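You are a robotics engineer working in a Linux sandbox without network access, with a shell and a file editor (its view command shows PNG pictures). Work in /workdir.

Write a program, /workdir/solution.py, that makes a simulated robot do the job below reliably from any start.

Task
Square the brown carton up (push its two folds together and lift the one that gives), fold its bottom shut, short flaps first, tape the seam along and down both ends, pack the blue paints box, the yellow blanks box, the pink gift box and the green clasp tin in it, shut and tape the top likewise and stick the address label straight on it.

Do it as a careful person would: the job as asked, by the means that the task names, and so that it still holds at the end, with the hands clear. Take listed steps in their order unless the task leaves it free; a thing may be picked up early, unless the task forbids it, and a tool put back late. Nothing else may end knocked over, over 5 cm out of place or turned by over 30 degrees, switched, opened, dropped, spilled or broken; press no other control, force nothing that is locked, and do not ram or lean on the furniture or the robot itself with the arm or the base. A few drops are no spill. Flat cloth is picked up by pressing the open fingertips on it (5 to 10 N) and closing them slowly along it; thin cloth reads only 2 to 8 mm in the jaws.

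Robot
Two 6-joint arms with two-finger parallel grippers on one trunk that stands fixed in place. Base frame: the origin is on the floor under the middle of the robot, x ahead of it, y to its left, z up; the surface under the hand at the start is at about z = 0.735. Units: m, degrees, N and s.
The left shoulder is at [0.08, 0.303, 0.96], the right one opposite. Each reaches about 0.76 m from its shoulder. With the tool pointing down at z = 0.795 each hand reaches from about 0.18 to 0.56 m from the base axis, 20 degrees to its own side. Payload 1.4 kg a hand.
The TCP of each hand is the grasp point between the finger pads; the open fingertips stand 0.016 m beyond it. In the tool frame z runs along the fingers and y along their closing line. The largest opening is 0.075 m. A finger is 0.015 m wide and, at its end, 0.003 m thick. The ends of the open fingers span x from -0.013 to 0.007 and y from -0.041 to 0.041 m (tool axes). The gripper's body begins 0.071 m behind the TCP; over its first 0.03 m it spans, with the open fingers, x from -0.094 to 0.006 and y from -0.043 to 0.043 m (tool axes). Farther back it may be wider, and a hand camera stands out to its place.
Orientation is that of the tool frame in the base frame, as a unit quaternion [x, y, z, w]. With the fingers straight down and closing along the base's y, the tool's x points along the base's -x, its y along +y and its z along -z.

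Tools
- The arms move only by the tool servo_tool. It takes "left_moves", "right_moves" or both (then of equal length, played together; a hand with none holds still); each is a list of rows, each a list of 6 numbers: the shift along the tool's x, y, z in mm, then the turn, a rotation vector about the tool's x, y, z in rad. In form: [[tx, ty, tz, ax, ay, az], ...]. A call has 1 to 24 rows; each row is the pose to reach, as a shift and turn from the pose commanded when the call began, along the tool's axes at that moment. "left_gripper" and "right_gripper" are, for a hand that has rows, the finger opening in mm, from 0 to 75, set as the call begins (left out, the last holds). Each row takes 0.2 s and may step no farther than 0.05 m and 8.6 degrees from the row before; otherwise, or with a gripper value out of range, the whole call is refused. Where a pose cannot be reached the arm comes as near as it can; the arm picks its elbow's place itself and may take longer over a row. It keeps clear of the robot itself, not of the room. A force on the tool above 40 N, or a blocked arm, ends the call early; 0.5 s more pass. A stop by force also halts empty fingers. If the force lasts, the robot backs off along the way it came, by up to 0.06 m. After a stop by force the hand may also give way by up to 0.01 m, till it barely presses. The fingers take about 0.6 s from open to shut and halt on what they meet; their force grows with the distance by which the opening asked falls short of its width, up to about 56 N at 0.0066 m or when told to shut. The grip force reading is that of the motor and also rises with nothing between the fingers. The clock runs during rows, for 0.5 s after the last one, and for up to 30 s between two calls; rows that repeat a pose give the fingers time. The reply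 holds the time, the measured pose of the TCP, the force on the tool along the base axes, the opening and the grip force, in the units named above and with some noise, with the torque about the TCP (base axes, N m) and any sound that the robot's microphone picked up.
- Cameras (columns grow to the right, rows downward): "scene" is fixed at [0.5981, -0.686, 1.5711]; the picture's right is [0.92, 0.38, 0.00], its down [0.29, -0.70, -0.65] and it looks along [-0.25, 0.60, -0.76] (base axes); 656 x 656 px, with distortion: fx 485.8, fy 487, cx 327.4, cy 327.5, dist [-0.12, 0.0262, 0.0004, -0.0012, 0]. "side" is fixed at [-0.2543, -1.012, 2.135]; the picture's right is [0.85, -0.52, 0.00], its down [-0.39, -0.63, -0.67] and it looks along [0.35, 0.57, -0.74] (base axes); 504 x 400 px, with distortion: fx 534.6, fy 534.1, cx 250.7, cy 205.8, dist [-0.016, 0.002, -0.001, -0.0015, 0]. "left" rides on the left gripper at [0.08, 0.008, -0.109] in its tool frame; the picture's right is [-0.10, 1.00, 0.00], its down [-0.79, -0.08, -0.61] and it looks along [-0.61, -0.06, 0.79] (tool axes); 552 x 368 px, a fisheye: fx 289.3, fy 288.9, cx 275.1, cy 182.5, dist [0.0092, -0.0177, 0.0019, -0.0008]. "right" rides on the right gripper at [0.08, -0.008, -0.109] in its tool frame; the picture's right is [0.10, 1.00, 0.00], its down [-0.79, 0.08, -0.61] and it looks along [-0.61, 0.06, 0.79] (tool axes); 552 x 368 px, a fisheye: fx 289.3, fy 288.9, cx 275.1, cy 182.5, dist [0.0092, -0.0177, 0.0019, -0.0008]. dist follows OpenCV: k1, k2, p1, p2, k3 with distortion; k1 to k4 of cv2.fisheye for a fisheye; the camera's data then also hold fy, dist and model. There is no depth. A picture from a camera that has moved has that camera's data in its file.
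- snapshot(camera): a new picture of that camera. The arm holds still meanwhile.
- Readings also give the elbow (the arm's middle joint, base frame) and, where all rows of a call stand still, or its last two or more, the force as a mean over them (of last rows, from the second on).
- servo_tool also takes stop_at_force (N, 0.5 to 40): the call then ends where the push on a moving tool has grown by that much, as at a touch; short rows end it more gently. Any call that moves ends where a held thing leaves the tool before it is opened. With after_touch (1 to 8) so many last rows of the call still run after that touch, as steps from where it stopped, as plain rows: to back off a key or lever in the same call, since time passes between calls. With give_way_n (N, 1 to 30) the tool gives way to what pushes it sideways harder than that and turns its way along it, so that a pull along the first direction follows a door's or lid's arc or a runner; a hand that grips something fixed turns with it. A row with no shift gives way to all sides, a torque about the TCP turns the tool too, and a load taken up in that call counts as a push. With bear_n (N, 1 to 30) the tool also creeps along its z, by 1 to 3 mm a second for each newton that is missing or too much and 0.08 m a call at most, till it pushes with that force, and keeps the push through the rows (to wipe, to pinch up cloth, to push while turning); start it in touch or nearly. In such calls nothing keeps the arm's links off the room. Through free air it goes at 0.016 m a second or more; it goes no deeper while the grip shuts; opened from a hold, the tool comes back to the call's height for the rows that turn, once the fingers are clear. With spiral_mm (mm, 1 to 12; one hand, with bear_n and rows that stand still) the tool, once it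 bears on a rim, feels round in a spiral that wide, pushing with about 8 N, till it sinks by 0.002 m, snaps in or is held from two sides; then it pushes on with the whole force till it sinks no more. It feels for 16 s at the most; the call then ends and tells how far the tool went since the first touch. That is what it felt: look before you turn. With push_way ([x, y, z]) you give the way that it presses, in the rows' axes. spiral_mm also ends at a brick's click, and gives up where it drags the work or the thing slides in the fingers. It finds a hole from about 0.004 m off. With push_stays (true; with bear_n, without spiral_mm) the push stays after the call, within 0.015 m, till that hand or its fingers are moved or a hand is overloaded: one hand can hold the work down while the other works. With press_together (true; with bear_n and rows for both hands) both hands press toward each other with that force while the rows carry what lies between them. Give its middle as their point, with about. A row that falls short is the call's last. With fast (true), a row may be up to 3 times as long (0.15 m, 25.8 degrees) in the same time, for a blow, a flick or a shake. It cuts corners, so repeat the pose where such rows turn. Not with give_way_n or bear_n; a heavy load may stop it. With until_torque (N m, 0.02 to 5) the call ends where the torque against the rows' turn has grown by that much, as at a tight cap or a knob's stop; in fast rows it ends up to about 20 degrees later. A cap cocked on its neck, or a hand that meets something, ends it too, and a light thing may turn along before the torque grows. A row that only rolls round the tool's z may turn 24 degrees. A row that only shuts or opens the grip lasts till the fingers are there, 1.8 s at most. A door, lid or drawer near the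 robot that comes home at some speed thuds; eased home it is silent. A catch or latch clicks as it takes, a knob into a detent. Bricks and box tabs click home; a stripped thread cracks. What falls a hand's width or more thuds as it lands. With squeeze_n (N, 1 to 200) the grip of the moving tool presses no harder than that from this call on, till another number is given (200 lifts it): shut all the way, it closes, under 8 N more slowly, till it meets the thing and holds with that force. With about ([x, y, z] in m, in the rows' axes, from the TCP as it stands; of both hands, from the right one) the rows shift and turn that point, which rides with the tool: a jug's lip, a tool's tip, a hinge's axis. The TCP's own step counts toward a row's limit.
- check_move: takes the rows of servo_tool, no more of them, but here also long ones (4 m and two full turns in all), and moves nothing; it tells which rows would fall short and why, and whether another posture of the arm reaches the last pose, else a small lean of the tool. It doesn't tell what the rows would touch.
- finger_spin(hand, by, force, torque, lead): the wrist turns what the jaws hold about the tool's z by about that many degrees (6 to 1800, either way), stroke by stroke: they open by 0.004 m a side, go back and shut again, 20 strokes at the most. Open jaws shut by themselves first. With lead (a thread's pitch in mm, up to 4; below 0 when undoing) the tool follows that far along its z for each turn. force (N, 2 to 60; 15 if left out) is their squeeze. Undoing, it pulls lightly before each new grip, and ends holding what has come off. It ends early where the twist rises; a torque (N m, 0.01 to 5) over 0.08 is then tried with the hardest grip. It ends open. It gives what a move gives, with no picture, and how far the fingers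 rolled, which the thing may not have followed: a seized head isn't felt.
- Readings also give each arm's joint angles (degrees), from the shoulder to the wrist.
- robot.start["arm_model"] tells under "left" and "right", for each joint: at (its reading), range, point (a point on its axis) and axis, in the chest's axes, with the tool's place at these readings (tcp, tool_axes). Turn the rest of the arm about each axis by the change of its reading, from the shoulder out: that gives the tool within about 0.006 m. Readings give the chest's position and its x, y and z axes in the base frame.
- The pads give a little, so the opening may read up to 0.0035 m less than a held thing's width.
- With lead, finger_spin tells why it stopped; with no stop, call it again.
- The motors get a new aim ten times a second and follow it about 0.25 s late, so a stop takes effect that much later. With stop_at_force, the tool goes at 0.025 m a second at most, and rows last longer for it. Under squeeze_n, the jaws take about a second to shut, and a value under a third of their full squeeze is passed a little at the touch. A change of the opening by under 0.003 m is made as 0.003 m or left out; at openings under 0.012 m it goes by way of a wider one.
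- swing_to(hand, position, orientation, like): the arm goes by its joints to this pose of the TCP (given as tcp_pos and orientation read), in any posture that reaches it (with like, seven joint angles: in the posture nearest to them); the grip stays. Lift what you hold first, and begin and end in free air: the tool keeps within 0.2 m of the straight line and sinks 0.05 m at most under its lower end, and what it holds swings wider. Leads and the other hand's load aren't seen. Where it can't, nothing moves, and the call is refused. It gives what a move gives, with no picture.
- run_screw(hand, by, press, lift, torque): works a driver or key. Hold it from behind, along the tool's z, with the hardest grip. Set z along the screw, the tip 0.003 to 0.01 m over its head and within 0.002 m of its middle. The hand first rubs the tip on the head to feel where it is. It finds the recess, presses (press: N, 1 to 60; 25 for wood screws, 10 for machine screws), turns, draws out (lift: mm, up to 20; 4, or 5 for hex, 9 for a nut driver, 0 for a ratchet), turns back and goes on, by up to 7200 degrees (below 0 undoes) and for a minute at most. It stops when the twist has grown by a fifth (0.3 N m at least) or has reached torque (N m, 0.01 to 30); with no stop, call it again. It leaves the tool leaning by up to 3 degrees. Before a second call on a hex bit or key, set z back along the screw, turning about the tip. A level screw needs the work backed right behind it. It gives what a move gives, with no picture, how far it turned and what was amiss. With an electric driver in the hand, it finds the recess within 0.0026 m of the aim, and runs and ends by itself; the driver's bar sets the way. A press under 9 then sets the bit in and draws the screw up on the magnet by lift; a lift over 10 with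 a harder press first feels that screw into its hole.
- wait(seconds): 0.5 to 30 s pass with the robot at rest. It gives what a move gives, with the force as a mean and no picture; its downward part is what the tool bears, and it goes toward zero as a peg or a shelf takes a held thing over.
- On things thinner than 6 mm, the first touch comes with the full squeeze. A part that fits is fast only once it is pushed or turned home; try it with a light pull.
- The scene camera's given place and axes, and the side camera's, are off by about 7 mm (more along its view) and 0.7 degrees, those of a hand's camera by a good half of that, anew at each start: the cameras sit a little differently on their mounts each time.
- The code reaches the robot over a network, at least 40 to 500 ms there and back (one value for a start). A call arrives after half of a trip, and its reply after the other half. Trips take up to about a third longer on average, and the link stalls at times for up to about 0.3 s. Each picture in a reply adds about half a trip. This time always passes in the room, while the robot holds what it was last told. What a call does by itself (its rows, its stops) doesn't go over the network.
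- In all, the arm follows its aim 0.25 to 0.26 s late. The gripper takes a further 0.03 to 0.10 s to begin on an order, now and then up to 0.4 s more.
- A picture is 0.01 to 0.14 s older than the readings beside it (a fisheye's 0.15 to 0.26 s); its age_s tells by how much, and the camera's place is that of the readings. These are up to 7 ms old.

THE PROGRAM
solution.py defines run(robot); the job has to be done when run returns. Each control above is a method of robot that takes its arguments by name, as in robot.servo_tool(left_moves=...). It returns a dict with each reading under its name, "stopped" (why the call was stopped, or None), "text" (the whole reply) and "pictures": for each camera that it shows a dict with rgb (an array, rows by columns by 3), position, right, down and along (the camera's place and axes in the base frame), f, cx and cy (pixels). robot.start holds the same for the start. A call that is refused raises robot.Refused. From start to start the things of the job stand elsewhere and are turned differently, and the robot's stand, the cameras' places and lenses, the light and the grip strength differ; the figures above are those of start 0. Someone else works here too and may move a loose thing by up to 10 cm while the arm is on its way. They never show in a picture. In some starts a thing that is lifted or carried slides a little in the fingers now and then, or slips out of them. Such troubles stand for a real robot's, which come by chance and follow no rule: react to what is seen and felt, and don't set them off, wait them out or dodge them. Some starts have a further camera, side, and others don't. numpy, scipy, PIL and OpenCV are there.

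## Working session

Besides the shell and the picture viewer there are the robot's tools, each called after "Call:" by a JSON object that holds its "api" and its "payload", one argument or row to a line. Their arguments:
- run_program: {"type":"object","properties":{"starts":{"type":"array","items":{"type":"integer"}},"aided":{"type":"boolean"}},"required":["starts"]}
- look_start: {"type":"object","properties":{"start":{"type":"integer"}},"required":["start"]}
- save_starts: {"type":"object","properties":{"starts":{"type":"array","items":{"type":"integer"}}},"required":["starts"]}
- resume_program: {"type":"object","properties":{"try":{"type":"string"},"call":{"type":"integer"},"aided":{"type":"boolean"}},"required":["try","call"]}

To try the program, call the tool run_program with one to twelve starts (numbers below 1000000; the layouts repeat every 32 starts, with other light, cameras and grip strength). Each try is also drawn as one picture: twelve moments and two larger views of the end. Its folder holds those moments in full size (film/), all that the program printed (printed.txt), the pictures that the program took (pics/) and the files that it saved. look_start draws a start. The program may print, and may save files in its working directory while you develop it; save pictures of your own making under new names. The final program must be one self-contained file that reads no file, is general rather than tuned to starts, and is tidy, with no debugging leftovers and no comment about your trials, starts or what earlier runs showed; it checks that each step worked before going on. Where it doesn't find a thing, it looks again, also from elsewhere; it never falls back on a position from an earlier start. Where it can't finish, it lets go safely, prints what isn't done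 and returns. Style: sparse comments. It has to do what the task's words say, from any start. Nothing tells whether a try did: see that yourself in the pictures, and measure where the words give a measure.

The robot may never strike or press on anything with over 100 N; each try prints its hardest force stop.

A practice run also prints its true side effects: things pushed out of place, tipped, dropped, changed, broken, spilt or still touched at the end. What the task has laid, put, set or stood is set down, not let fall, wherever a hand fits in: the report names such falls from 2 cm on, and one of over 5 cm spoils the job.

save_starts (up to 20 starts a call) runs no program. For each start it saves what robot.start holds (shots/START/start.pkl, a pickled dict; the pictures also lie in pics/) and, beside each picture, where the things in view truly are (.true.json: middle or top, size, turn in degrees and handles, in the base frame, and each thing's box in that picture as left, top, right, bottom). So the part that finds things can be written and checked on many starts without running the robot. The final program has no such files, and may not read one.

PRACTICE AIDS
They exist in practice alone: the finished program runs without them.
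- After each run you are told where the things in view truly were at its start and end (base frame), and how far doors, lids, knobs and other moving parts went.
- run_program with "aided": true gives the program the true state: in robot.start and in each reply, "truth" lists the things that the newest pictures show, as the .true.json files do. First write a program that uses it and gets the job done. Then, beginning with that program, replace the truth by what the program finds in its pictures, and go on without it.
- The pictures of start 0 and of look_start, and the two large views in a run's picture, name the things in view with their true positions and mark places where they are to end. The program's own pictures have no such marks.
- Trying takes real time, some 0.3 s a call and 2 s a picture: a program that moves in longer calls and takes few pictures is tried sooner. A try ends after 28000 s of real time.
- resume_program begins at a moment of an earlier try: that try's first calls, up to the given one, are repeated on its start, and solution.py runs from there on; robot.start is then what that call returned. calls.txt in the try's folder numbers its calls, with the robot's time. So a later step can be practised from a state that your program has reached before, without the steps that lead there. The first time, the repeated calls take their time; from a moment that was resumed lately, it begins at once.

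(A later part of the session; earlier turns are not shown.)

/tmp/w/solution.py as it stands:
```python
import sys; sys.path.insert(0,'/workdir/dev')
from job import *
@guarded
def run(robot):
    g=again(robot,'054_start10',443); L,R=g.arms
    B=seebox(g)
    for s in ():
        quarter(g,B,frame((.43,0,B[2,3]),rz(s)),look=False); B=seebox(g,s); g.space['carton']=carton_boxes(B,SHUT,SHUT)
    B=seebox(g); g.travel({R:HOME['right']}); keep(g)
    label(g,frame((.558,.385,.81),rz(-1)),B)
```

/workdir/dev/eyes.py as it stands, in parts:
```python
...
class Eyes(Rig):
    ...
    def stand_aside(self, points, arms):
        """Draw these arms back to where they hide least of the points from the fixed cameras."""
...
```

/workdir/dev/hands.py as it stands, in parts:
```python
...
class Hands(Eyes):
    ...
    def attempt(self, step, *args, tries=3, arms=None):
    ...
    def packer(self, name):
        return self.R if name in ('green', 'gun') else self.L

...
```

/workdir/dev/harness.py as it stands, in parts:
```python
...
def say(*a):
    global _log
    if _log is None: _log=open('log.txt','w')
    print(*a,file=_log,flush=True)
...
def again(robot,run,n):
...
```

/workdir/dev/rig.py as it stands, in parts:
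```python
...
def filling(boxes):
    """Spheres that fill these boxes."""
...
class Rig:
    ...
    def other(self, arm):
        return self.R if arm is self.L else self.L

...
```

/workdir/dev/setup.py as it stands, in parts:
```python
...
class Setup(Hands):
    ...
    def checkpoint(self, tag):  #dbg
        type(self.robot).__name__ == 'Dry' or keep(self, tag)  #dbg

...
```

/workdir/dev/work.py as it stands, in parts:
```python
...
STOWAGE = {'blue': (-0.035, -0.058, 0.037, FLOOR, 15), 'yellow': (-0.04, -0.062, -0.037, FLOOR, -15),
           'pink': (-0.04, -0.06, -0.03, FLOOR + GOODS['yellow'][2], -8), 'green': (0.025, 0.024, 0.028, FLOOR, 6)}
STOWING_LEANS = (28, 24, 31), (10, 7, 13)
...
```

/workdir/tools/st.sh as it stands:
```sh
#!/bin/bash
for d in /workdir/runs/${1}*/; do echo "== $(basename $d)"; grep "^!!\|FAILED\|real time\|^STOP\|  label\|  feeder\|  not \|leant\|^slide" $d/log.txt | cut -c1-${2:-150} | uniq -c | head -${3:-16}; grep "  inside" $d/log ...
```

Call:
{"api": "resume_program", "payload": {
  "try": "109_start329",
  "call": 241,
  "aided": true
}}

```text
start 329: the program ran to its end; ended at 756 s after 163 calls; force stops 0; side effects: none; picture: runs/110_start329/film.png
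truly, at the start (base frame, m): blue paints box middle [0.411, 0.397, 0.754], turned 154.0 degrees; brown carton inside top [0.364, 0.136, 0.813], turned -98.0 degrees; yellow blanks box middle [0.3, 0.392, 0.752], turned -117.0 degrees; pink gift box middle [0.281, 0.281, 0.749], turned 51.0 degrees; green clasp tin middle [0.296, -0.416, 0.752], turned 100.0 degrees; address label middle [0.606, 0.353, 0.81], turned -89.0 degrees; brown carton back bottom flap middle [0.301, -0.007, 0.746], turned to 0.0 degrees (shut 90.0, open 0.0); brown carton right bottom flap middle [0.3, -0.042, 0.739], turned to -0.0 degrees (shut 90.0, open 0.0); brown carton back wall middle [0.389, -0.019, 0.746], turned to 178.0 degrees (shut 90.0, open 0.0); brown carton right wall middle [0.384, -0.054, 0.739], turned to 2.0 degrees (shut 90.0, open 0.0); brown carton front bottom flap middle [0.321, 0.141, 0.737], turned to 0.0 degrees (shut 90.0, open 0.0); brown carton left bottom flap middle [0.329, 0.176, 0.743], turned to 0.0 degrees (shut 90.0, open 0.0); brown carton back top flap middle [0.477, -0.031, 0.746], turned to 0.0 degrees (shut 90.0, open 0.0); brown carton right top flap middle [0.468, -0.065, 0.739], turned to -0.0 degrees (shut 90.0, open 0.0); brown carton left wall middle [0.413, 0.164, 0.743], turned to 2.0 degrees (shut 90.0, open 0.0); brown carton front top flap middle [0.497, 0.118, 0.737], turned to 0.0 degrees (shut 90.0, open 0.0)
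truly, at the end (base frame, m): brown carton middle [0.492, 0.033, 0.861], turned 115.0 degrees; blue paints box middle [0.411, 0.397, 0.754], turned 154.0 degrees; brown carton inside top [0.423, 0.0, 0.906], turned 115.0 degrees; yellow blanks box middle [0.3, 0.392, 0.752], turned -117.0 degrees; pink gift box middle [0.281, 0.281, 0.749], turned 51.0 degrees; green clasp tin middle [0.296, -0.416, 0.752], turned 100.0 degrees; address label middle [0.606, 0.353, 0.81], turned -89.0 degrees; brown carton left bottom flap middle [0.454, -0.066, 0.905], turned to 94.8 degrees (shut 90.0, open 0.0); brown carton left wall middle [0.47, -0.101, 0.861], turned to 89.8 degrees (shut 90.0, open 0.0); brown carton back bottom flap middle [0.388, -0.016, 0.912], turned to 90.6 degrees (shut 90.0, open 0.0); brown carton front bottom flap middle [0.458, 0.017, 0.912], turned to 90.6 degrees (shut 90.0, open 0.0); brown carton back wall middle [0.353, -0.032, 0.861], turned to 90.2 degrees (shut 90.0, open 0.0); brown carton left top flap middle [0.47, -0.1, 0.777], turned to 0.9 degrees (shut 90.0, open 0.0); brown carton back top flap middle [0.354, -0.032, 0.773], turned to 1.1 degrees (shut 90.0, open 0.0); brown carton front top flap middle [0.491, 0.033, 0.773], turned to 1.7 degrees (shut 90.0, open 0.0); leaflet middle [0.752, -0.025, 0.868], turned -93.0 degrees
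truly, parts that move: brown carton back bottom flap turns from 90 (shut) to 0 (open) degrees: 0 at the start, -15.9 to 90.7 on the way, 90.6 at the end; brown carton right bottom flap turns from 90 (shut) to 0 (open) degrees: -0 at the start, -0 to 172 on the way, 95.2 at the end; brown carton back wall turns from 90 (shut) to 0 (open) degrees: 178 at the start, 45 to 178 on the way, 90.2 at the end; brown carton right wall turns from 90 (shut) to 0 (open) degrees: 2 at the start, 2 to 135 on the way, 89.8 at the end; brown carton front bottom flap turns from 90 (shut) to 0 (open) degrees: 0 at the start, -6.9 to 90.7 on the way, 90.6 at the end; brown carton left bottom flap turns from 90 (shut) to 0 (open) degrees: 0 at the start, 0 to 172 on the way, 94.8 at the end; brown carton back top flap turns from 90 (shut) to 0 (open) degrees: 0 at the start, -0.1 to 13.2 on the way, 1.1 at the end; brown carton right top flap turns from 90 (shut) to 0 (open) degrees: -0 at the start, -0 to -0 on the way, -0 at the end
```

```bash
cd /workdir; tools/st.sh 110 200 80 | head -120
```

```text
== 110_start329
      1 slide gun [-0.059 -0.068  0.   ] [-12.9    40.852  96.083  24.106   2.356  83.374]
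      1 STOP stopped in row 5 (right hand): the held thing left the tool; the commanded pose is now the measured one
      1 !! move_gun (array([  0.4 ,  -0.47, -95.  ]),) the held thing left the tool
      1 real time 342
```

```bash
cd /workdir; ls runs/110_start329; wc -l dev/*.py; cat solution.py
```

```text
calls.txt
ck
film
film.png
fits
log.txt
pics
printed.txt
snaps
solution.py
trace.txt
    28 dev/dbg.py
    85 dev/ex.py
   289 dev/eyes.py
   136 dev/geo.py
   279 dev/hands.py
    93 dev/harness.py
   188 dev/job.py
    50 dev/kin.py
    65 dev/plan.py
   417 dev/rig.py
    36 dev/rig0.py
   377 dev/seal.py
   236 dev/see.py
    70 dev/see0.py
   291 dev/setup.py
    91 dev/things.py
    46 dev/vt.py
   269 dev/work.py
  3046 total
import sys; sys.path.insert(0,'/workdir/dev')
from work import *
from harness import *
@guarded
def run(robot):
    g=again(robot,'109_start329',217); g.robot.n=241
    for a in g.arms: a.note(robot.start); a.rebase(astray=True)
    g.unload(g.R); g.space.pop('gun',0)
    g.park_gun(); keep(g,'parked')
    g.attempt(g.tape_end,0.055,False); say('done')
```

```bash
cd /workdir; cut -c1-220 runs/110_start329/log.txt | head -120; cat runs/110_start329/printed.txt | head
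```

```text
  lies 0.32/45 0.76/68 0.21/22 0.26/23
242 saw gun [  0.663  -0.362 195.998] 0.76/68 err [120.   26.4  -2. ]
slide gun [-0.059 -0.068  0.   ] [-12.9    40.852  96.083  24.106   2.356  83.374]
247 saw gun [   0.662   -0.361 -160.984] 0.62/61 err [119.   27.5   1. ]
249 on it r lag [ 0.  0. -0.] P [  0.   0. -13.] 
250 slid r lag [5. 1. 3.] P [ -2.  -2. -13.] 
  lies 0.08/12 0.64/57 0.23/24 0.26/22
254 saw gun [  0.609  -0.389 213.998] 0.64/57 err [105.   62.7  -2. ]
  lies 0.33/48 0.80/72 0.23/24 0.26/22
256 saw gun [  0.608  -0.389 213.885] 0.80/72 err [104.6  62.4  -2.1]
lay flat gun 90 [-12.417  65.08   58.418  35.663  21.156 -42.201] [   0.44    -0.34  -276.009] [  0.123  60.248  89.44   41.632 -59.282 -77.933]
  [272] servo_tool stopped in row 5 (right hand): the held thing left the tool; the commanded pose is now the measured one ['heard: thud'] of 5
STOP stopped in row 5 (right hand): the held thing left the tool; the commanded pose is now the measured one
!! move_gun (array([  0.4 ,  -0.47, -95.  ]),) the held thing left the tool
 ~~~~~^^^^^^^^^^^^^^^^^^^
  File "/workdir/dev/rig.py", line 265, in send
    self.play({arm: poses + (ends[arm] or poses[-1:] * max(map(len, ends.values()))) for arm, poses in orders.items()}, jaws, **options)
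    ~~~~~~~~~^^^^^^^^^^^^^^^^^^^^^^^^^^^^^^^^^^^^^^^^^^^^^^^^^^^^^^^^^^^^^^^^^^^^^^^^^^^^^^^^^^^^^^^^^^^^^^^^^^^^^^^^^^^^^^^^^^^^^^^^^^^
  File "/workdir/dev/rig.py", line 289, in play
    raise Failure(r['stopped'].split(';')[0].split(': ')[-1])
rig.Failure: the held thing left the tool

  lies 0.44/61 0.91/81 0.24/25 0.31/26
276 saw gun [  0.476  -0.47  221.436] 0.91/81 err [94.6 76.4 -1.6]
lay flat gun 90 [-17.204  57.839  71.39   51.666  -0.114 -58.639] [ 0.56  -0.43  15.426] [-45.479  29.299 140.629 -78.252  60.897  -1.078]
  lies 0.30/42 0.34/31 0.69/100 0.56/48
293 saw gun [  0.447  -0.427 -69.381] 0.69/100 err [-54.  111.2   0.6]
lay flat gun 20 [-19.563  43.694  95.163  35.54   -7.773  49.369] [  0.5    -0.4   -72.804] [-21.693  52.45  144.172 -75.987  47.166  71.323]
  lies 0.72/100 0.54/40 0.41/37 0.37/37
311 saw gun [  0.519  -0.451 -24.779] 0.72/100 err [ 30.5 -44.6  28.2]
315 saw gun [  0.519  -0.452 -24.822] 0.91/126 err [-1.2 -2.5 -0.8]
321 took gun 0.0217 [-0.001  0.    -0.003]
334 saw gun [  0.4    -0.47  -95.199] 0.77/103 err [-0.5 -3.6 -0.2]
== checkpoint 334 parked
  flaps 41,33:0.78/119 41,88:0.88/126 88,33:0.88/126 88,88:0.96/131
337 carton [ 0.423 -0.001] [115.  -0.  90.  90.  88.  89.] 0.99/133/1.0 | C[0.491, 0.034, 0.861] y116 t90 bbfk=90.6 bwk=90.2 fbf=90.7 lbf=95.5 rbf=95.2
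338 carton [ 0.423 -0.001] [115.  -0.  90.  90.  90.  90.] 0.98/132/1.0 | C[0.491, 0.034, 0.861] y116 t90 bbfk=90.6 bwk=90.2 fbf=90.7 lbf=95.5 rbf=95.2
343 hold l lag [-8.  6.  1.] P [  1.  -1. -19.] 
344 carton [ 0.424 -0.001] [115.  -0.  90.  90.  90.  90.] 0.98/120/0.9 | C[0.492, 0.034, 0.861] y116 t90 bbfk=90.6 bwk=90.2 fbf=90.7 lbf=95.5 lw=89.8 rbf=95.2
349 saw gun [  0.4    -0.467 -95.215] 0.96/107 err [-0.4 -0.4 -0.2]
355 took gun 0.0217 [ 0.001 -0.001 -0.001]
== checkpoint 356 gun
359 roll [-153.75  -45.    112.      0.      0.  ] at [-153.    1.  -46.] P [ 0.2 -0.2 -0.5]  
360 roll [-123.75  -45.    112.      1.      0.  ] at [-125.   -2.  -43.] P [ 1.4 -0.5 -0.8]  
361 roll [-129.75  -56.    112.      0.      0.  ] at [-127.    0.  -58.] P [-0.6  1.1  1. ]  
362 roll [-123.75  -52.    112.      2.      0.  ] at [-123.    1.  -51.] P [ 2.2 -0.4 -0.5]  
  [363] servo_tool None ['heard: rip']
363 roll [-123.75  -46.    112.      5.5     0.5 ] at [-120.    0.  -45.] P [5.1 0.2 0.5] rip 
  [364] servo_tool None ['heard: rip']
364 roll [-123.75  -12.    112.      5.5     0.5 ] at [-119.   -2.   -8.] P [4.6 1.2 1. ] rip 
365 roll [-121.75    2.    112.      3.5     0.5 ] at [-93.   6.  15.] P [0.4 0.6 0. ]  
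366 roll [-92.938  12.    112.      0.5    -2.   ] at [-86.   3.  15.] P [ 0.5 -1.4 -3.5]  
  [367] servo_tool None ['heard: rip']
367 roll [-87.938  12.    112.      0.5    -5.5  ] at [-85.   2.  13.] P [ 0.7 -1.3 -6.7] rip 
  [368] servo_tool None ['heard: rip, rip']
368 roll [-20.   12.  100.    0.5  -5.5] at [-18.   0.  12.] P [ 0.1  0.3 -5.2] rip, rip 
  [372] servo_tool None ['heard: rip, rip']
372 roll [55.  12.  90.   0.5 -5.5] at [57. -1. 13.] P [ 0.2  0.8 -4.9] rip, rip 
  [373] servo_tool None ['heard: rip']
373 roll [ 58.  12. 115.   0.  -3.] at [55. -1. 14.] P [ 0.5 -0.3 -3.6] rip 
374 roll [ 58.  12. 126.   0.  -3.] at [56. -3. 14.] P [-0.1  0.6 -3. ]  
  [375] servo_tool None ['heard: snap']
375 roll [ 35.  90. 110.   0.   0.] at [ 37.  -2. 104.] P [ 0.7 -1.6 -1.7] snap 
386 saw gun [  0.405  -0.474 -94.246] 0.94/102 err [ 0.4 -1.  -0.2]
  flaps 25,25:0.78/123 25,88:0.86/127 88,25:0.88/127 88,88:0.99/134
390 carton [ 0.424 -0.001] [115.  -0.  90.  90.  88.  89.] 0.96/131/1.0 | C[0.492, 0.034, 0.861] y116 t90 bbfk=90.6 bwk=90.2 fbf=90.6 lbf=95.1 rbf=95.3
  tape [41. 44. 46. 49. 49. 49. 51. 53. 54. 55. 56. 57.]
  tape [33. 33. 33.]
done
real time 342
```

View /workdir/runs/110_start329/film.png

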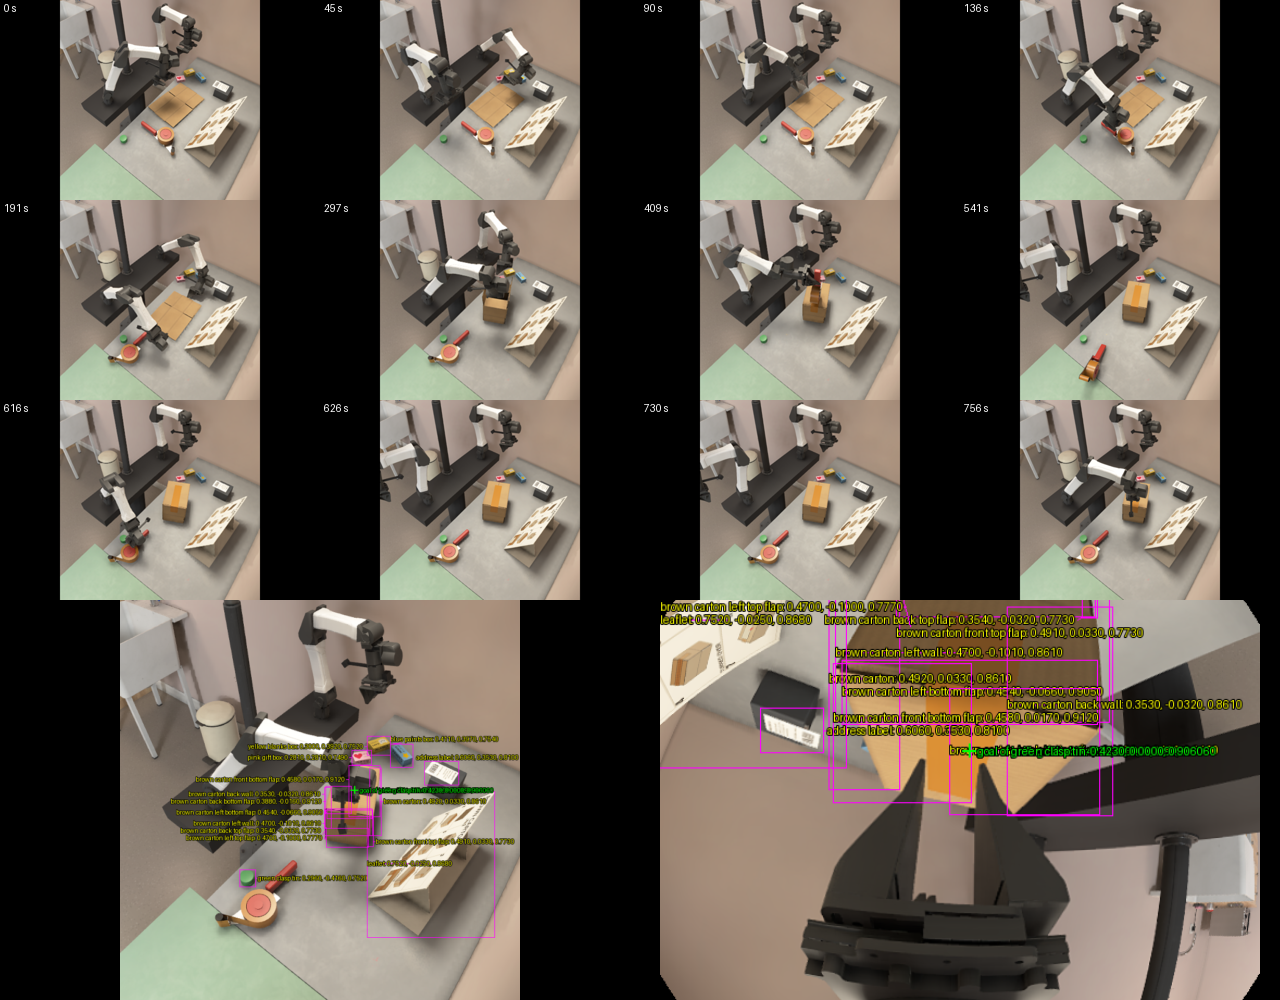

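```bash
cd /workdir; cat dev/work.py; grep -n checkpoint runs/109_start325/log.txt
```

```text
from seal import *

FLOOR = 0.0085
# For each turn of the carton about its seam, the height of its middle.
POSTURES = {180: 0.127, -90: 0.077, 90: 0.077, 0: 0.053}
# Where each of the goods enters the carton and where it ends: x, x, y, z, and its tilt away from the wall.
STOWAGE = {'blue': (-0.035, -0.058, 0.037, FLOOR, 15), 'yellow': (-0.04, -0.062, -0.037, FLOOR, -15),
           'pink': (-0.04, -0.06, -0.03, FLOOR + GOODS['yellow'][2], -8), 'green': (0.025, 0.024, 0.028, FLOOR, 6)}
STOWING_LEANS = (28, 24, 31), (10, 7, 13)
LABEL_SIDE = -0.029
ON_CARTON = frame((0, LABEL_SIDE, TOP), rz(180))
LABEL = Shape([('white', [(*p, 0) for p in oblong(-0.057, 0.057, -0.038, 0.038)])])


def on_end(pivot, yaw, arm, gap):
    """One corner of the shut fingertips against an end wall, so that the carton can swing about it."""
    R = rz(yaw + 90 - 90 * arm.side)
    return tip(pivot + R[:, 0] * (END + 0.003 + gap), R @ rx(-30 * arm.side) @ down(180, 40, -120 * arm.side))


class Job(Sealing):
    """Turning the carton over, packing and labelling it."""

    def see_posture(self):
        """How the carton with its shut bottom is turned about its seam, and its place."""
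        x = np.r_[self.box[:2, 3], heading(self.box[:3, 0]), 0, OPEN]
        self.stand_aside(filling(self.space['carton'])[:, :3], self.arms)
        pics, fits = self.overview(), []
        for roll, high in POSTURES.items():
            shape = carton_shape(lambda x, T=frame(high * UP, rx(roll)): planar(x) @ T, SHUT)
            fit = Fit(pics, shape, seek(pics, shape, x, 0.08, range(-24, 25, 8)), (0.03, 0.03, 10, 0, 4, 4, 4, 4), (9, 6, 4, 3, 2.5))
            fits.append((fit.count * fit.support, roll, fit, shape))
        _, roll, fit, shape = max(fits, key=lambda f: f[0])
        say('postures', [(f[1], round(f[0])) for f in fits]); self.robot.judge_carton(pics, shape, fit)  #dbg
        if fit.support < 0.6:
            raise Failure('the carton is not as it should be')
        self.place_carton(planar(fit.x) @ frame(POSTURES[roll] * UP, rx(roll)), fit.x[4:], SHUT)
        return roll, fit.x[:3]

    def swing(self, pivot, high, low, yaw):
        """Hang the carton between two fingertips at a pivot, let it swing round and set it down on the bench."""
        def clasp(p, yaw, gap=0.0):
            return {arm: on_end(p, yaw, arm, gap) for arm in self.arms}

        def squeeze(yaw, force):
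            return {arm: -arm.side * force * rz(yaw)[:, 0] for arm in self.arms}

        now, spot = heading(self.box[:3, 0]), self.bench[:3, 3]
        self.travel(clasp(pivot, now, 0.022), {arm: 0 for arm in self.arms})
        self.settle(*self.arms)
        self.move(clasp(pivot, now), step=0.006, push=squeeze(now, 1))
        self.bear(squeeze(now, 6))
        self.tell('clasp', *self.arms)  #dbg
        self.space['carton'] = [(frame(spot + 0.09 * UP, rz(yaw)), (0.112, 0.13, 0.09))]
        self.move(clasp(spot + (high - 0.03) * UP, 98), step=0.012, push=squeeze(98, 6))
        self.move(clasp(spot + high * UP, 98), step=0.008)
        self.move(clasp(spot + high * UP, yaw), rows=8, push=squeeze(yaw, 6))
        self.tell('hung', *self.arms)  #dbg
        self.move(clasp(spot + low * UP, yaw), step=0.009)
        self.tell('down', *self.arms)  #dbg
        self.bear(squeeze(yaw, 0))
        self.move(clasp(spot + low * UP, yaw, 0.022))
        self.box = frame(spot, rz(yaw))

    def turn_upright(self):
        for _ in range(6):
            roll, x = self.see_posture()
            if roll == 0:
                return
            if roll == 180:
                self.swing(at(planar(x), (0, 0.05, 0.121)), 0.205, 0.128, 98)
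            else:
                self.swing(at(planar(x), (0, -0.032 * np.sign(roll), 0.075)), 0.14, 0.084, SEAM)
        raise Failure('the carton does not turn over')

    def fetch(self, name):
        """Take one of the goods as it has to be held for packing, moving it first if that cannot be done where it is."""
        for _ in range(4):
            self.check_on(name)
            hold = self.onward_hold(name, self.seen[name])
            if hold is not None:
                return self.take(self.packer(name), name, hold)
            if not self.restage(name, self.turning):
                self.slide(name)
        raise Failure(f'the {WORDS[name]} cannot be taken')

    def lies_inside(self, name):
        """Whether the packing hand's camera shows one of the goods in the carton, from where it is or from above."""
        arm = self.packer(name)
        points = at(self.box, grid(np.arange(-0.105, 0.106, 0.005), np.arange(-0.07, 0.071, 0.005)))
        for again in (False, True):
            pic = self.peer(arm, self.box[:3, 3]) if again else self.look(arm.name)
            if pic:
                match, blue = (from_above([pic], tint, points)[0].astype(np.float32) for tint in (name, 'blue'))
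                if name == 'yellow':
                    match *= 1 - cv2.dilate(blue, np.ones((5, 5)))
                say('  inside', name, match.sum())  #dbg
                if match.sum() > 8:
                    return True
        return False

    def stow(self, name, leans):
        arm = self.packer(name)
        if not arm.held:
            if name not in self.space and self.lies_inside(name):
                return
            self.find_again(name)
            self.fetch(name)
        F, (entry, x, y, z, tilt) = up(self.see_carton(loose=4), TABLE - self.box[2, 3]), STOWAGE[name]
        facing = heading(-arm.hold[:3, 0])
        hold = frame(R=rz(90 + 90 * arm.side - facing + wrap(facing, 180) * (name != 'green'))) @ arm.hold

        # The hand and its camera only fit between the short flaps at about this lean.
        pitch = arm.side * (next(leans) - np.degrees(np.arccos(-hold[2, 2])))

        def pose(x, y, z, share=1.0, margin=0):
            return arm.within(F @ frame((x, y, z), rx(tilt * share) @ ry(pitch)) @ hold, margin)

        def check():
            if arm.lag[2] > 0.017 or np.hypot(*arm.lag[:2]) > 0.025:
                self.move({arm: way[::-1]}, step=0.02)
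                raise Failure(f'the {WORDS[name]} does not go in')

        z += 0.025 * abs(np.sin(np.radians(tilt))) + GOODS[name][0] / 2 * abs(np.sin(np.radians(pitch)))
        way = [pose(entry, 0, 0.215, 0, 6), pose(entry, 0.6 * y, 0.137, 0.6, 4), pose(x + 0.002, y, 0.097, 1, 2)]
        self.travel({arm: way[0]})
        self.settle(arm)
        self.move({arm: way[1:]}, step=0.015)
        self.settle(arm)
        self.tell('in', arm)  #dbg
        for high in np.linspace(0.097, z + 0.01, 4)[1:]:
            self.move({arm: pose(x + 0.002, y, high)}, step=0.011)
            check()
        self.move({arm: pose(x, y, z - 0.002)}, step=0.008)
        self.tell('set', arm)  #dbg
        check()
        self.unload(arm)
        self.grip(arm, arm.width + 0.011, rows=3)
        self.move({arm: [pose(x + 0.002, y, z + 0.03), *way[::-1]]}, step=0.02)
        self.tell('out', arm)  #dbg
        if not self.lies_inside(name):
            raise Failure(f'the {WORDS[name]} is not in the carton')

    def pack(self):
        self.attempt(self.set_straight, SEAM)
        for name in STOWAGE:
            self.stand_aside(filling(self.space['carton'])[:, :3], [self.other(self.packer(name))])
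            self.attempt(self.stow, name, itertools.cycle(STOWING_LEANS[name == 'green']), tries=5)
            self.checkpoint(name)  #dbg

    def return_gun(self):
        if 'gun' in self.home:
            self.attempt(self.move_gun, self.home['gun'], tries=4)

    def peel_label(self, pinches):
        """Pinch the label's free end, deeper at each try, and lift it off the feeder; gives the hold."""
        L, deep = self.L, next(pinches)
        self.check_on('label')
        A, roomy = planar(self.seen['label'], TABLE + LABEL_HIGH), self.roomy(L, 0.026, ('label',))
        holds = [tip((deep - 0.057, 0, 0), down(yaw, lean, -90)) for lean in (65, 72, 57, 50) for yaw in (0, 12, -12, 24, -24)]
        hold = next((h for h in holds if all(roomy(A @ h @ frame((0, 0, -back)), 3, 0.01) for back in (0, 0.06))), holds[0])
        self.travel({L: A @ hold @ frame((0, 0, -0.06))}, {L: 0.026})
        self.settle(L)
        pics, shape = [self.look(L.name)], SHAPES['label'].posed(lambda x: planar(x, TABLE + x[3]))
        starts = [seek(pics, shape, np.r_[self.seen['label'], z], 0.025, (-6, 0, 6)) for z in np.linspace(-0.02, 0.02, 9)]
        fit = Fit(pics, shape, max(starts, key=lambda x: likeness(pics, shape, x)), (0.01, 0.01, 5, 0.01), (14, 9, 6, 4, 3, 2.5))
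        say('  close', self.seen['label'], fit.x, fit.support, fit.count, fit.shown)  #dbg
        if fit.support < 0.55:
            self.stand_aside(A[None, :3, 3], [L])
            self.search('label')
            raise Failure('the label is not where it was')
        A = planar(fit.x, TABLE + LABEL_HIGH + fit.x[3])
        self.move({L: A @ hold @ frame((0, 0, -0.03))}, step=0.015)
        self.settle(L)
        self.move({L: [up(A @ hold, -0.002), up(A @ hold, -0.022 * hold[2, 2])]}, step=0.008, rows=2)
        self.grip(L, 0, rows=6)
        self.tell(('label', L.width), L)  #dbg
        self.move({L: up(A @ hold, 0.025)}, step=0.006)
        self.move({L: L.within(up(A @ hold @ frame((0, 0, -0.02)), 0.07))}, step=0.012)
        self.travel({L: up(self.box @ ON_CARTON @ hold, 0.08)})
        spots = grid(np.linspace(-0.045, 0.045, 7), np.linspace(-0.028, 0.028, 5), LABEL_HIGH)
        white, shown = from_above(self.overview(), 'white', at(planar(self.seen['label']), spots))
        say('  feeder', white.mean(), shown.mean())  #dbg
        if white.sum() > 0.6 * max(shown.sum(), 8):
            raise Failure('the label is still on the feeder')
        return hold

    def stick_label(self):
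        L, R = self.arms
        self.attempt(self.set_straight, SEAM)
        hold = self.attempt(self.peel_label, iter((0.012, 0.015, 0.018, 0.02)), tries=4)
        self.checkpoint('peeled')  #dbg
        B = self.box
        A = B @ ON_CARTON

        def dab(x, high=0.0):
            return R.within(B @ tip((x, LABEL_SIDE, TOP + high), down(0, 35)))

        self.settle(L)
        self.move({L: [up(A @ hold, 0.04), up(A @ hold, 0.006)]}, step=0.008)
        self.travel({R: dab(-0.04, 0.04)}, {R: 0.036})
        for x in (-0.04, -0.005):
            self.move({R: [dab(x, 0.015), dab(x)]}, step=0.01, push={R: NONE})
            self.bear({R: -6 * UP})
        self.grip(L, 0.008, rows=3)
        self.move({L: shifted(L.goal, 0.05 * B[:3, 0])}, step=0.008)
        self.move({L: L.within(shifted(L.goal, 0.04 * B[:3, 0] + 0.055 * UP))})
        self.stand_aside(at(B, TOP * UP)[None], [L])
        self.move({R: up(R.goal, 0.012)}, rows=2, push={R: NONE})
        for width, xs in ((0.056, (0.02, 0.046, -0.02, -0.046)), (0.016, (-0.046, -0.015, 0.015, 0.046))):
            self.rub_down([B @ frame((x, LABEL_SIDE, TOP)) for x in xs], width)
        self.stand_aside(at(B, TOP * UP)[None], [R])
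        self.see_label()

    def see_label(self):
        """Make sure that the label lies on the carton, and straight."""
        B = self.see_carton()
        pics, shape = self.overview(), LABEL.posed(lambda x: planar(x, B[2, 3] + TOP))
        x = seek(pics, shape, np.r_[(B @ ON_CARTON)[:2, 3], heading(B[:3, 0])], 0.03, range(-16, 17, 4))
        fit = Fit(pics, shape, x, (0.02, 0.02, 10))
        say('  label', at(inv(B), (*fit.x[:2], 0))[:2], wrap(fit.x[2] - heading(B[:3, 0]), 180), fit.support, fit.count, fit.shown)  #dbg
        if fit.support < 0.5 or abs(wrap(fit.x[2] - heading(B[:3, 0]), 180)) > 8:
            raise Failure('the label is not straight on the carton')

    def stand_bottom_up(self):
        self.attempt(self.drag_flat)
        self.attempt(self.square_up, tries=4)

    def steps(self):
        return (('finding the things', lambda: self.attempt(self.get_bearings)),
                ('making room', self.clear_table),
                ('squaring the carton', self.stand_bottom_up),
                ('shutting and taping the bottom', lambda: self.seal(False)),
                ('turning the carton upright', lambda: self.attempt(self.turn_upright)),
                ('packing', self.pack),
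                ('shutting and taping the top', lambda: self.seal(True)),
                ('putting the tape gun back', self.return_gun),
                ('labelling', self.stick_label))

    def give_up(self):
        """Put down what is held, return the tape gun and draw the hands back, as far as that can be done."""
        def put_back(arm):
            if arm.held in GOODS:
                self.put(arm, self.seen[arm.held])

        def draw_back():
            self.stand_aside(vec(0.45, 0, TABLE)[None], self.arms)

        self.withdraw(self.arms)
        for step, *args in ((put_back, self.L), (put_back, self.R), (self.return_gun,), (draw_back,)):
            with contextlib.suppress(Failure):
                self.attempt(step, *args, tries=1)


def run(robot):
    robot = Spy(robot)  #dbg
    job = Job(robot)
    steps = job.steps()
    for k, (what, step) in enumerate(steps):
        say('#####', what, robot.n)  #dbg
        try:
            step()
        except (Failure, ValueError, robot.Refused) as trouble:
            say('FAILED', what, trouble, traceback.format_exc())  #dbg
            print(f'Stopped because {trouble}. Not done: ' + '; '.join(what for what, _ in steps[k:]) + '.')
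            job.give_up()
            return
        keep(job, what)  #dbg
    print('The carton is packed, sealed and labelled.')
32:== checkpoint 75 finding the things
41:== checkpoint 121 making room
75:== checkpoint 189 squaring the carton
91:== checkpoint 227 short
122:== checkpoint 282 gun
152:== checkpoint 333 strip
163:== checkpoint 370 round
171:== checkpoint 394 gun
198:== checkpoint 440 shutting and taping the bottom
212:== checkpoint 473 turning the carton upright
222:== checkpoint 499 blue
252:== checkpoint 546 yellow
260:== checkpoint 570 pink
```

```bash
cd /workdir; sed -n 222,275p runs/109_start325/log.txt | cut -c1-200; python3 tools/build.py dbg; cat > solution.py <<'EOF'
import sys; sys.path.insert(0,'/workdir/dev')
from work import *
from harness import *
@guarded
def run(robot):
    g=again(robot,'109_start325',499)
    for name in list(STOWAGE)[1:]:
        g.stand_aside(filling(g.space['carton'])[:, :3], [g.other(g.packer(name))])
        g.attempt(g.stow, name, itertools.cycle(STOWING_LEANS[name == 'green']), tries=5)
        g.checkpoint(name)
    say('done')
EOF
export OMP_NUM_THREADS=1; nproc; (python3 tools/dry.py work Job "$(cat /tmp/all.txt)" $(seq 0 2 31) > /tmp/dry_even.txt 2>&1 &) ; (python3 tools/dry.py work Job "$(cat /tmp/all.txt)" $(seq 1 2 31) > /tmp/dry_odd.txt 2>&1 &)
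```

```text
== checkpoint 499 blue
504 saw yellow [  0.268   0.343 -63.578] 1.00/99 err [-6.1 -2.1 -0.6]
510 took yellow 0.049 [-0.    -0.    -0.001]
513 carton [ 0.431 -0.004] [114.   0.   1.  -0.   3.  -0.] 0.96/163/1.0 0.79/92/1.0 | C[0.513, 0.037, 0.787] y-65 t90 bbfk=90.2 bwk=89.8 fbf=90.3 lbf=90.4 lw=90.2
519 in l lag [-2.  6.  9.] P [  7.  -5. -11.] 
520 set l lag [18. -2. 88.] P [ 27. -16. -38.] 
!! stow ('yellow',) the yellow blanks box does not go in
Traceback (most recent call last):
  File "/workdir/dev/hands.py", line 31, in attempt
    return step(*args)
  File "/workdir/dev/work.py", line 126, in stow
    raise Failure(f'the {WORDS[name]} does not go in')
rig.Failure: the yellow blanks box does not go in

525 carton [ 0.441 -0.004] [116.  -0.   5.  -0.   2.  -0.] 0.96/121/0.8 0.82/75/0.8 | C[0.523, 0.038, 0.787] y-64 t90 bbfk=90.2 bwk=89.8 fbf=90.3 lbf=90 ltf=4.8 lw=90.2 rbf=90 rw=90.2
531 in l lag [-1. -1. 13.] P [  7.  -4. -10.] 
532 set l lag [21. -2. 87.] P [ 25. -15. -35.] 
!! stow ('yellow',) the yellow blanks box does not go in
Traceback (most recent call last):
  File "/workdir/dev/hands.py", line 31, in attempt
    return step(*args)
  File "/workdir/dev/work.py", line 126, in stow
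    raise Failure(f'the {WORDS[name]} does not go in')
rig.Failure: the yellow blanks box does not go in

537 carton [ 0.456 -0.004] [117.  -0.   9.  -0.   3.  -0.] 0.98/125/0.8 0.92/83/0.8 | C[0.536, 0.041, 0.787] y-62 t90 bbfk=90.1 bwk=89.8 fbf=90.3 lbf=90 ltf=8.8 lw=90.2 rbf=90 rw=90.2
542 in l lag [-0. -6. 13.] P [ 6. -3. -8.] 
543 set l lag [ 5.  6. 12.] P [ 4. -3. -6.] 
545 out l lag [ 4. -5.  1.] P [-1.  1.  1.] 
  inside yellow 55.25434
== checkpoint 546 yellow
552 saw pink [0.528 0.341 4.682] 1.00/111 err [-2.  -5.8 -0.3]
558 took pink 0.0482 [-0.     0.002 -0.002]
561 carton [ 0.478 -0.043] [114.  -0.   9.  -2.   3.   0.] 0.83/129/1.0 0.80/87/1.0 | C[0.561, -0.004, 0.787] y-66 t90 bbfk=90.1 bwk=89.8 fbf=90.2 lbf=89.9 ltf=28.7 lw=90.2
566 in l lag [ 5. -2.  5.] P [ 1. -1. -2.] 
567 set l lag [ 3.  4. 13.] P [ 2. -3. -5.] 
569 out l lag [ 3. -0.  4.] P [-1.  0.  0.] 
  inside pink 49.350296
== checkpoint 570 pink
576 saw green [ 0.318 -0.521  0.   ] 0.77/71 err [-19.9 -11.8   0. ]
581 took green 0.0456 [-0.    -0.001 -0.002]
584 carton [ 0.483 -0.047] [116.  -0.  27.  -1.   3.  -4.] 0.96/72/0.5 0.91/101/1.0 | C[0.566, -0.004, 0.787] y-64 t90 bwk=89.8 lbf=89.9 ltf=28.7 lw=90.2 rw=90.2
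592 in r lag [12.  7. 14.] P [ -0.   1. -10.] 
593 set r lag [11.  2. 31.] P [  1.   2. -13.] 
!! stow ('green',) the green clasp tin does not go in
Traceback (most recent call last):
  File "/workdir/dev/hands.py", line 31, in attempt
    return step(*args)
  File "/workdir/dev/work.py", line 126, in stow
    raise Failure(f'the {WORDS[name]} does not go in')
rig.Failure: the green clasp tin does not go in

598 carton [ 0.473 -0.01 ] [116.  -1.  35.  -1.   3.  -2.] 0.89/103/0.7 0.96/92/0.9 | C[0.555, 0.033, 0.787] y-64 t90 bbfk=90 bwk=89.8 fbf=90.2 ltf=37.5 lw=90.2 rbf=89.8 rw=90.2
603 in r lag [2. 1. 2.] P [-0.  0. -0.] 
1
```

Call:
{"api": "resume_program", "payload": {
  "try": "109_start325",
  "call": 499,
  "aided": true
}}

```text
start 325: the program ran to its end; ended at 1075 s after 81 calls; force stops 1, the hardest at 40 N; side effects: none; picture: runs/111_start325/film.png
truly, at the start (base frame, m): brown carton middle [0.39, -0.026, 0.737], turned -63.0 degrees; blue paints box middle [0.416, 0.391, 0.754], turned -98.0 degrees; brown carton inside top [0.35, -0.046, 0.813], turned -63.0 degrees; yellow blanks box middle [0.274, 0.345, 0.752], turned -63.0 degrees; pink gift box middle [0.387, 0.171, 0.749], turned 169.0 degrees; green clasp tin middle [0.338, -0.509, 0.752], turned 127.0 degrees; address label middle [0.533, 0.211, 0.81], turned -83.0 degrees; brown carton front bottom flap middle [0.311, -0.066, 0.737], turned to 0.0 degrees (shut 90.0, open 0.0); brown carton left bottom flap middle [0.298, -0.033, 0.743], turned to 0.0 degrees (shut 90.0, open 0.0); brown carton back bottom flap middle [0.38, -0.2, 0.746], turned to 0.0 degrees (shut 90.0, open 0.0); brown carton left wall middle [0.374, 0.005, 0.743], turned to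 2.0 degrees (shut 90.0, open 0.0); brown carton back wall middle [0.459, -0.159, 0.746], turned to 178.0 degrees (shut 90.0, open 0.0); label feeder middle [0.559, 0.214, 0.772], turned -83.0 degrees; brown carton right bottom flap middle [0.399, -0.229, 0.739], turned to -0.0 degrees (shut 90.0, open 0.0); brown carton left top flap middle [0.449, 0.044, 0.743], turned to 0.0 degrees (shut 90.0, open 0.0); brown carton front top flap middle [0.469, 0.015, 0.737], turned to 0.0 degrees (shut 90.0, open 0.0)
truly, at the end (base frame, m): brown carton middle [0.513, 0.034, 0.787], turned -65.0 degrees; blue paints box middle [0.437, -0.064, 0.761], turned 116.0 degrees; brown carton inside top [0.444, 0.001, 0.743], turned -65.0 degrees; yellow blanks box middle [0.5, -0.036, 0.759], turned -64.0 degrees; pink gift box middle [0.497, -0.04, 0.79], turned 115.0 degrees; green clasp tin middle [0.415, 0.011, 0.758], turned -20.0 degrees; address label middle [0.533, 0.214, 0.82], turned -83.0 degrees; brown carton back top flap middle [0.374, -0.031, 0.876], turned to 0.3 degrees (shut 90.0, open 0.0); brown carton front top flap middle [0.514, 0.034, 0.876], turned to -1.4 degrees (shut 90.0, open 0.0); brown carton left top flap middle [0.396, 0.102, 0.872], turned to 0.9 degrees (shut 90.0, open 0.0); brown carton right top flap middle [0.492, -0.101, 0.872], turned to -1.5 degrees (shut 90.0, open 0.0); brown carton back wall middle [0.374, -0.031, 0.787], turned to 89.8 degrees (shut 90.0, open 0.0); brown carton left wall middle [0.396, 0.103, 0.787], turned to 90.2 degrees (shut 90.0, open 0.0); brown carton right wall middle [0.491, -0.1, 0.787], turned to 90.2 degrees (shut 90.0, open 0.0); brown carton back bottom flap middle [0.408, -0.015, 0.737], turned to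 90.1 degrees (shut 90.0, open 0.0); brown carton left bottom flap middle [0.412, 0.068, 0.741], turned to 90.0 degrees (shut 90.0, open 0.0)
truly, parts that move: brown carton front bottom flap turns from 90 (shut) to 0 (open) degrees: 0 at the start, -7.8 to 90.5 on the way, 90.3 at the end; brown carton left bottom flap turns from 90 (shut) to 0 (open) degrees: 0 at the start, 0 to 171.4 on the way, 90 at the end; brown carton back bottom flap turns from 90 (shut) to 0 (open) degrees: 0 at the start, -16.3 to 90.5 on the way, 90.1 at the end; brown carton left wall turns from 90 (shut) to 0 (open) degrees: 2 at the start, 2 to 135 on the way, 90.2 at the end; brown carton back wall turns from 90 (shut) to 0 (open) degrees: 178 at the start, 45 to 178 on the way, 89.8 at the end; brown carton right bottom flap turns from 90 (shut) to 0 (open) degrees: -0 at the start, -0.5 to 172 on the way, 90 at the end; brown carton left top flap turns from 90 (shut) to 0 (open) degrees: 0 at the start, 0 to 4.9 on the way, 0.9 at the end; brown carton front top flap turns from 90 (shut) to 0 (open) degrees: 0 at the start, -1.4 to 6.1 on the way, -1.4 at the end
```

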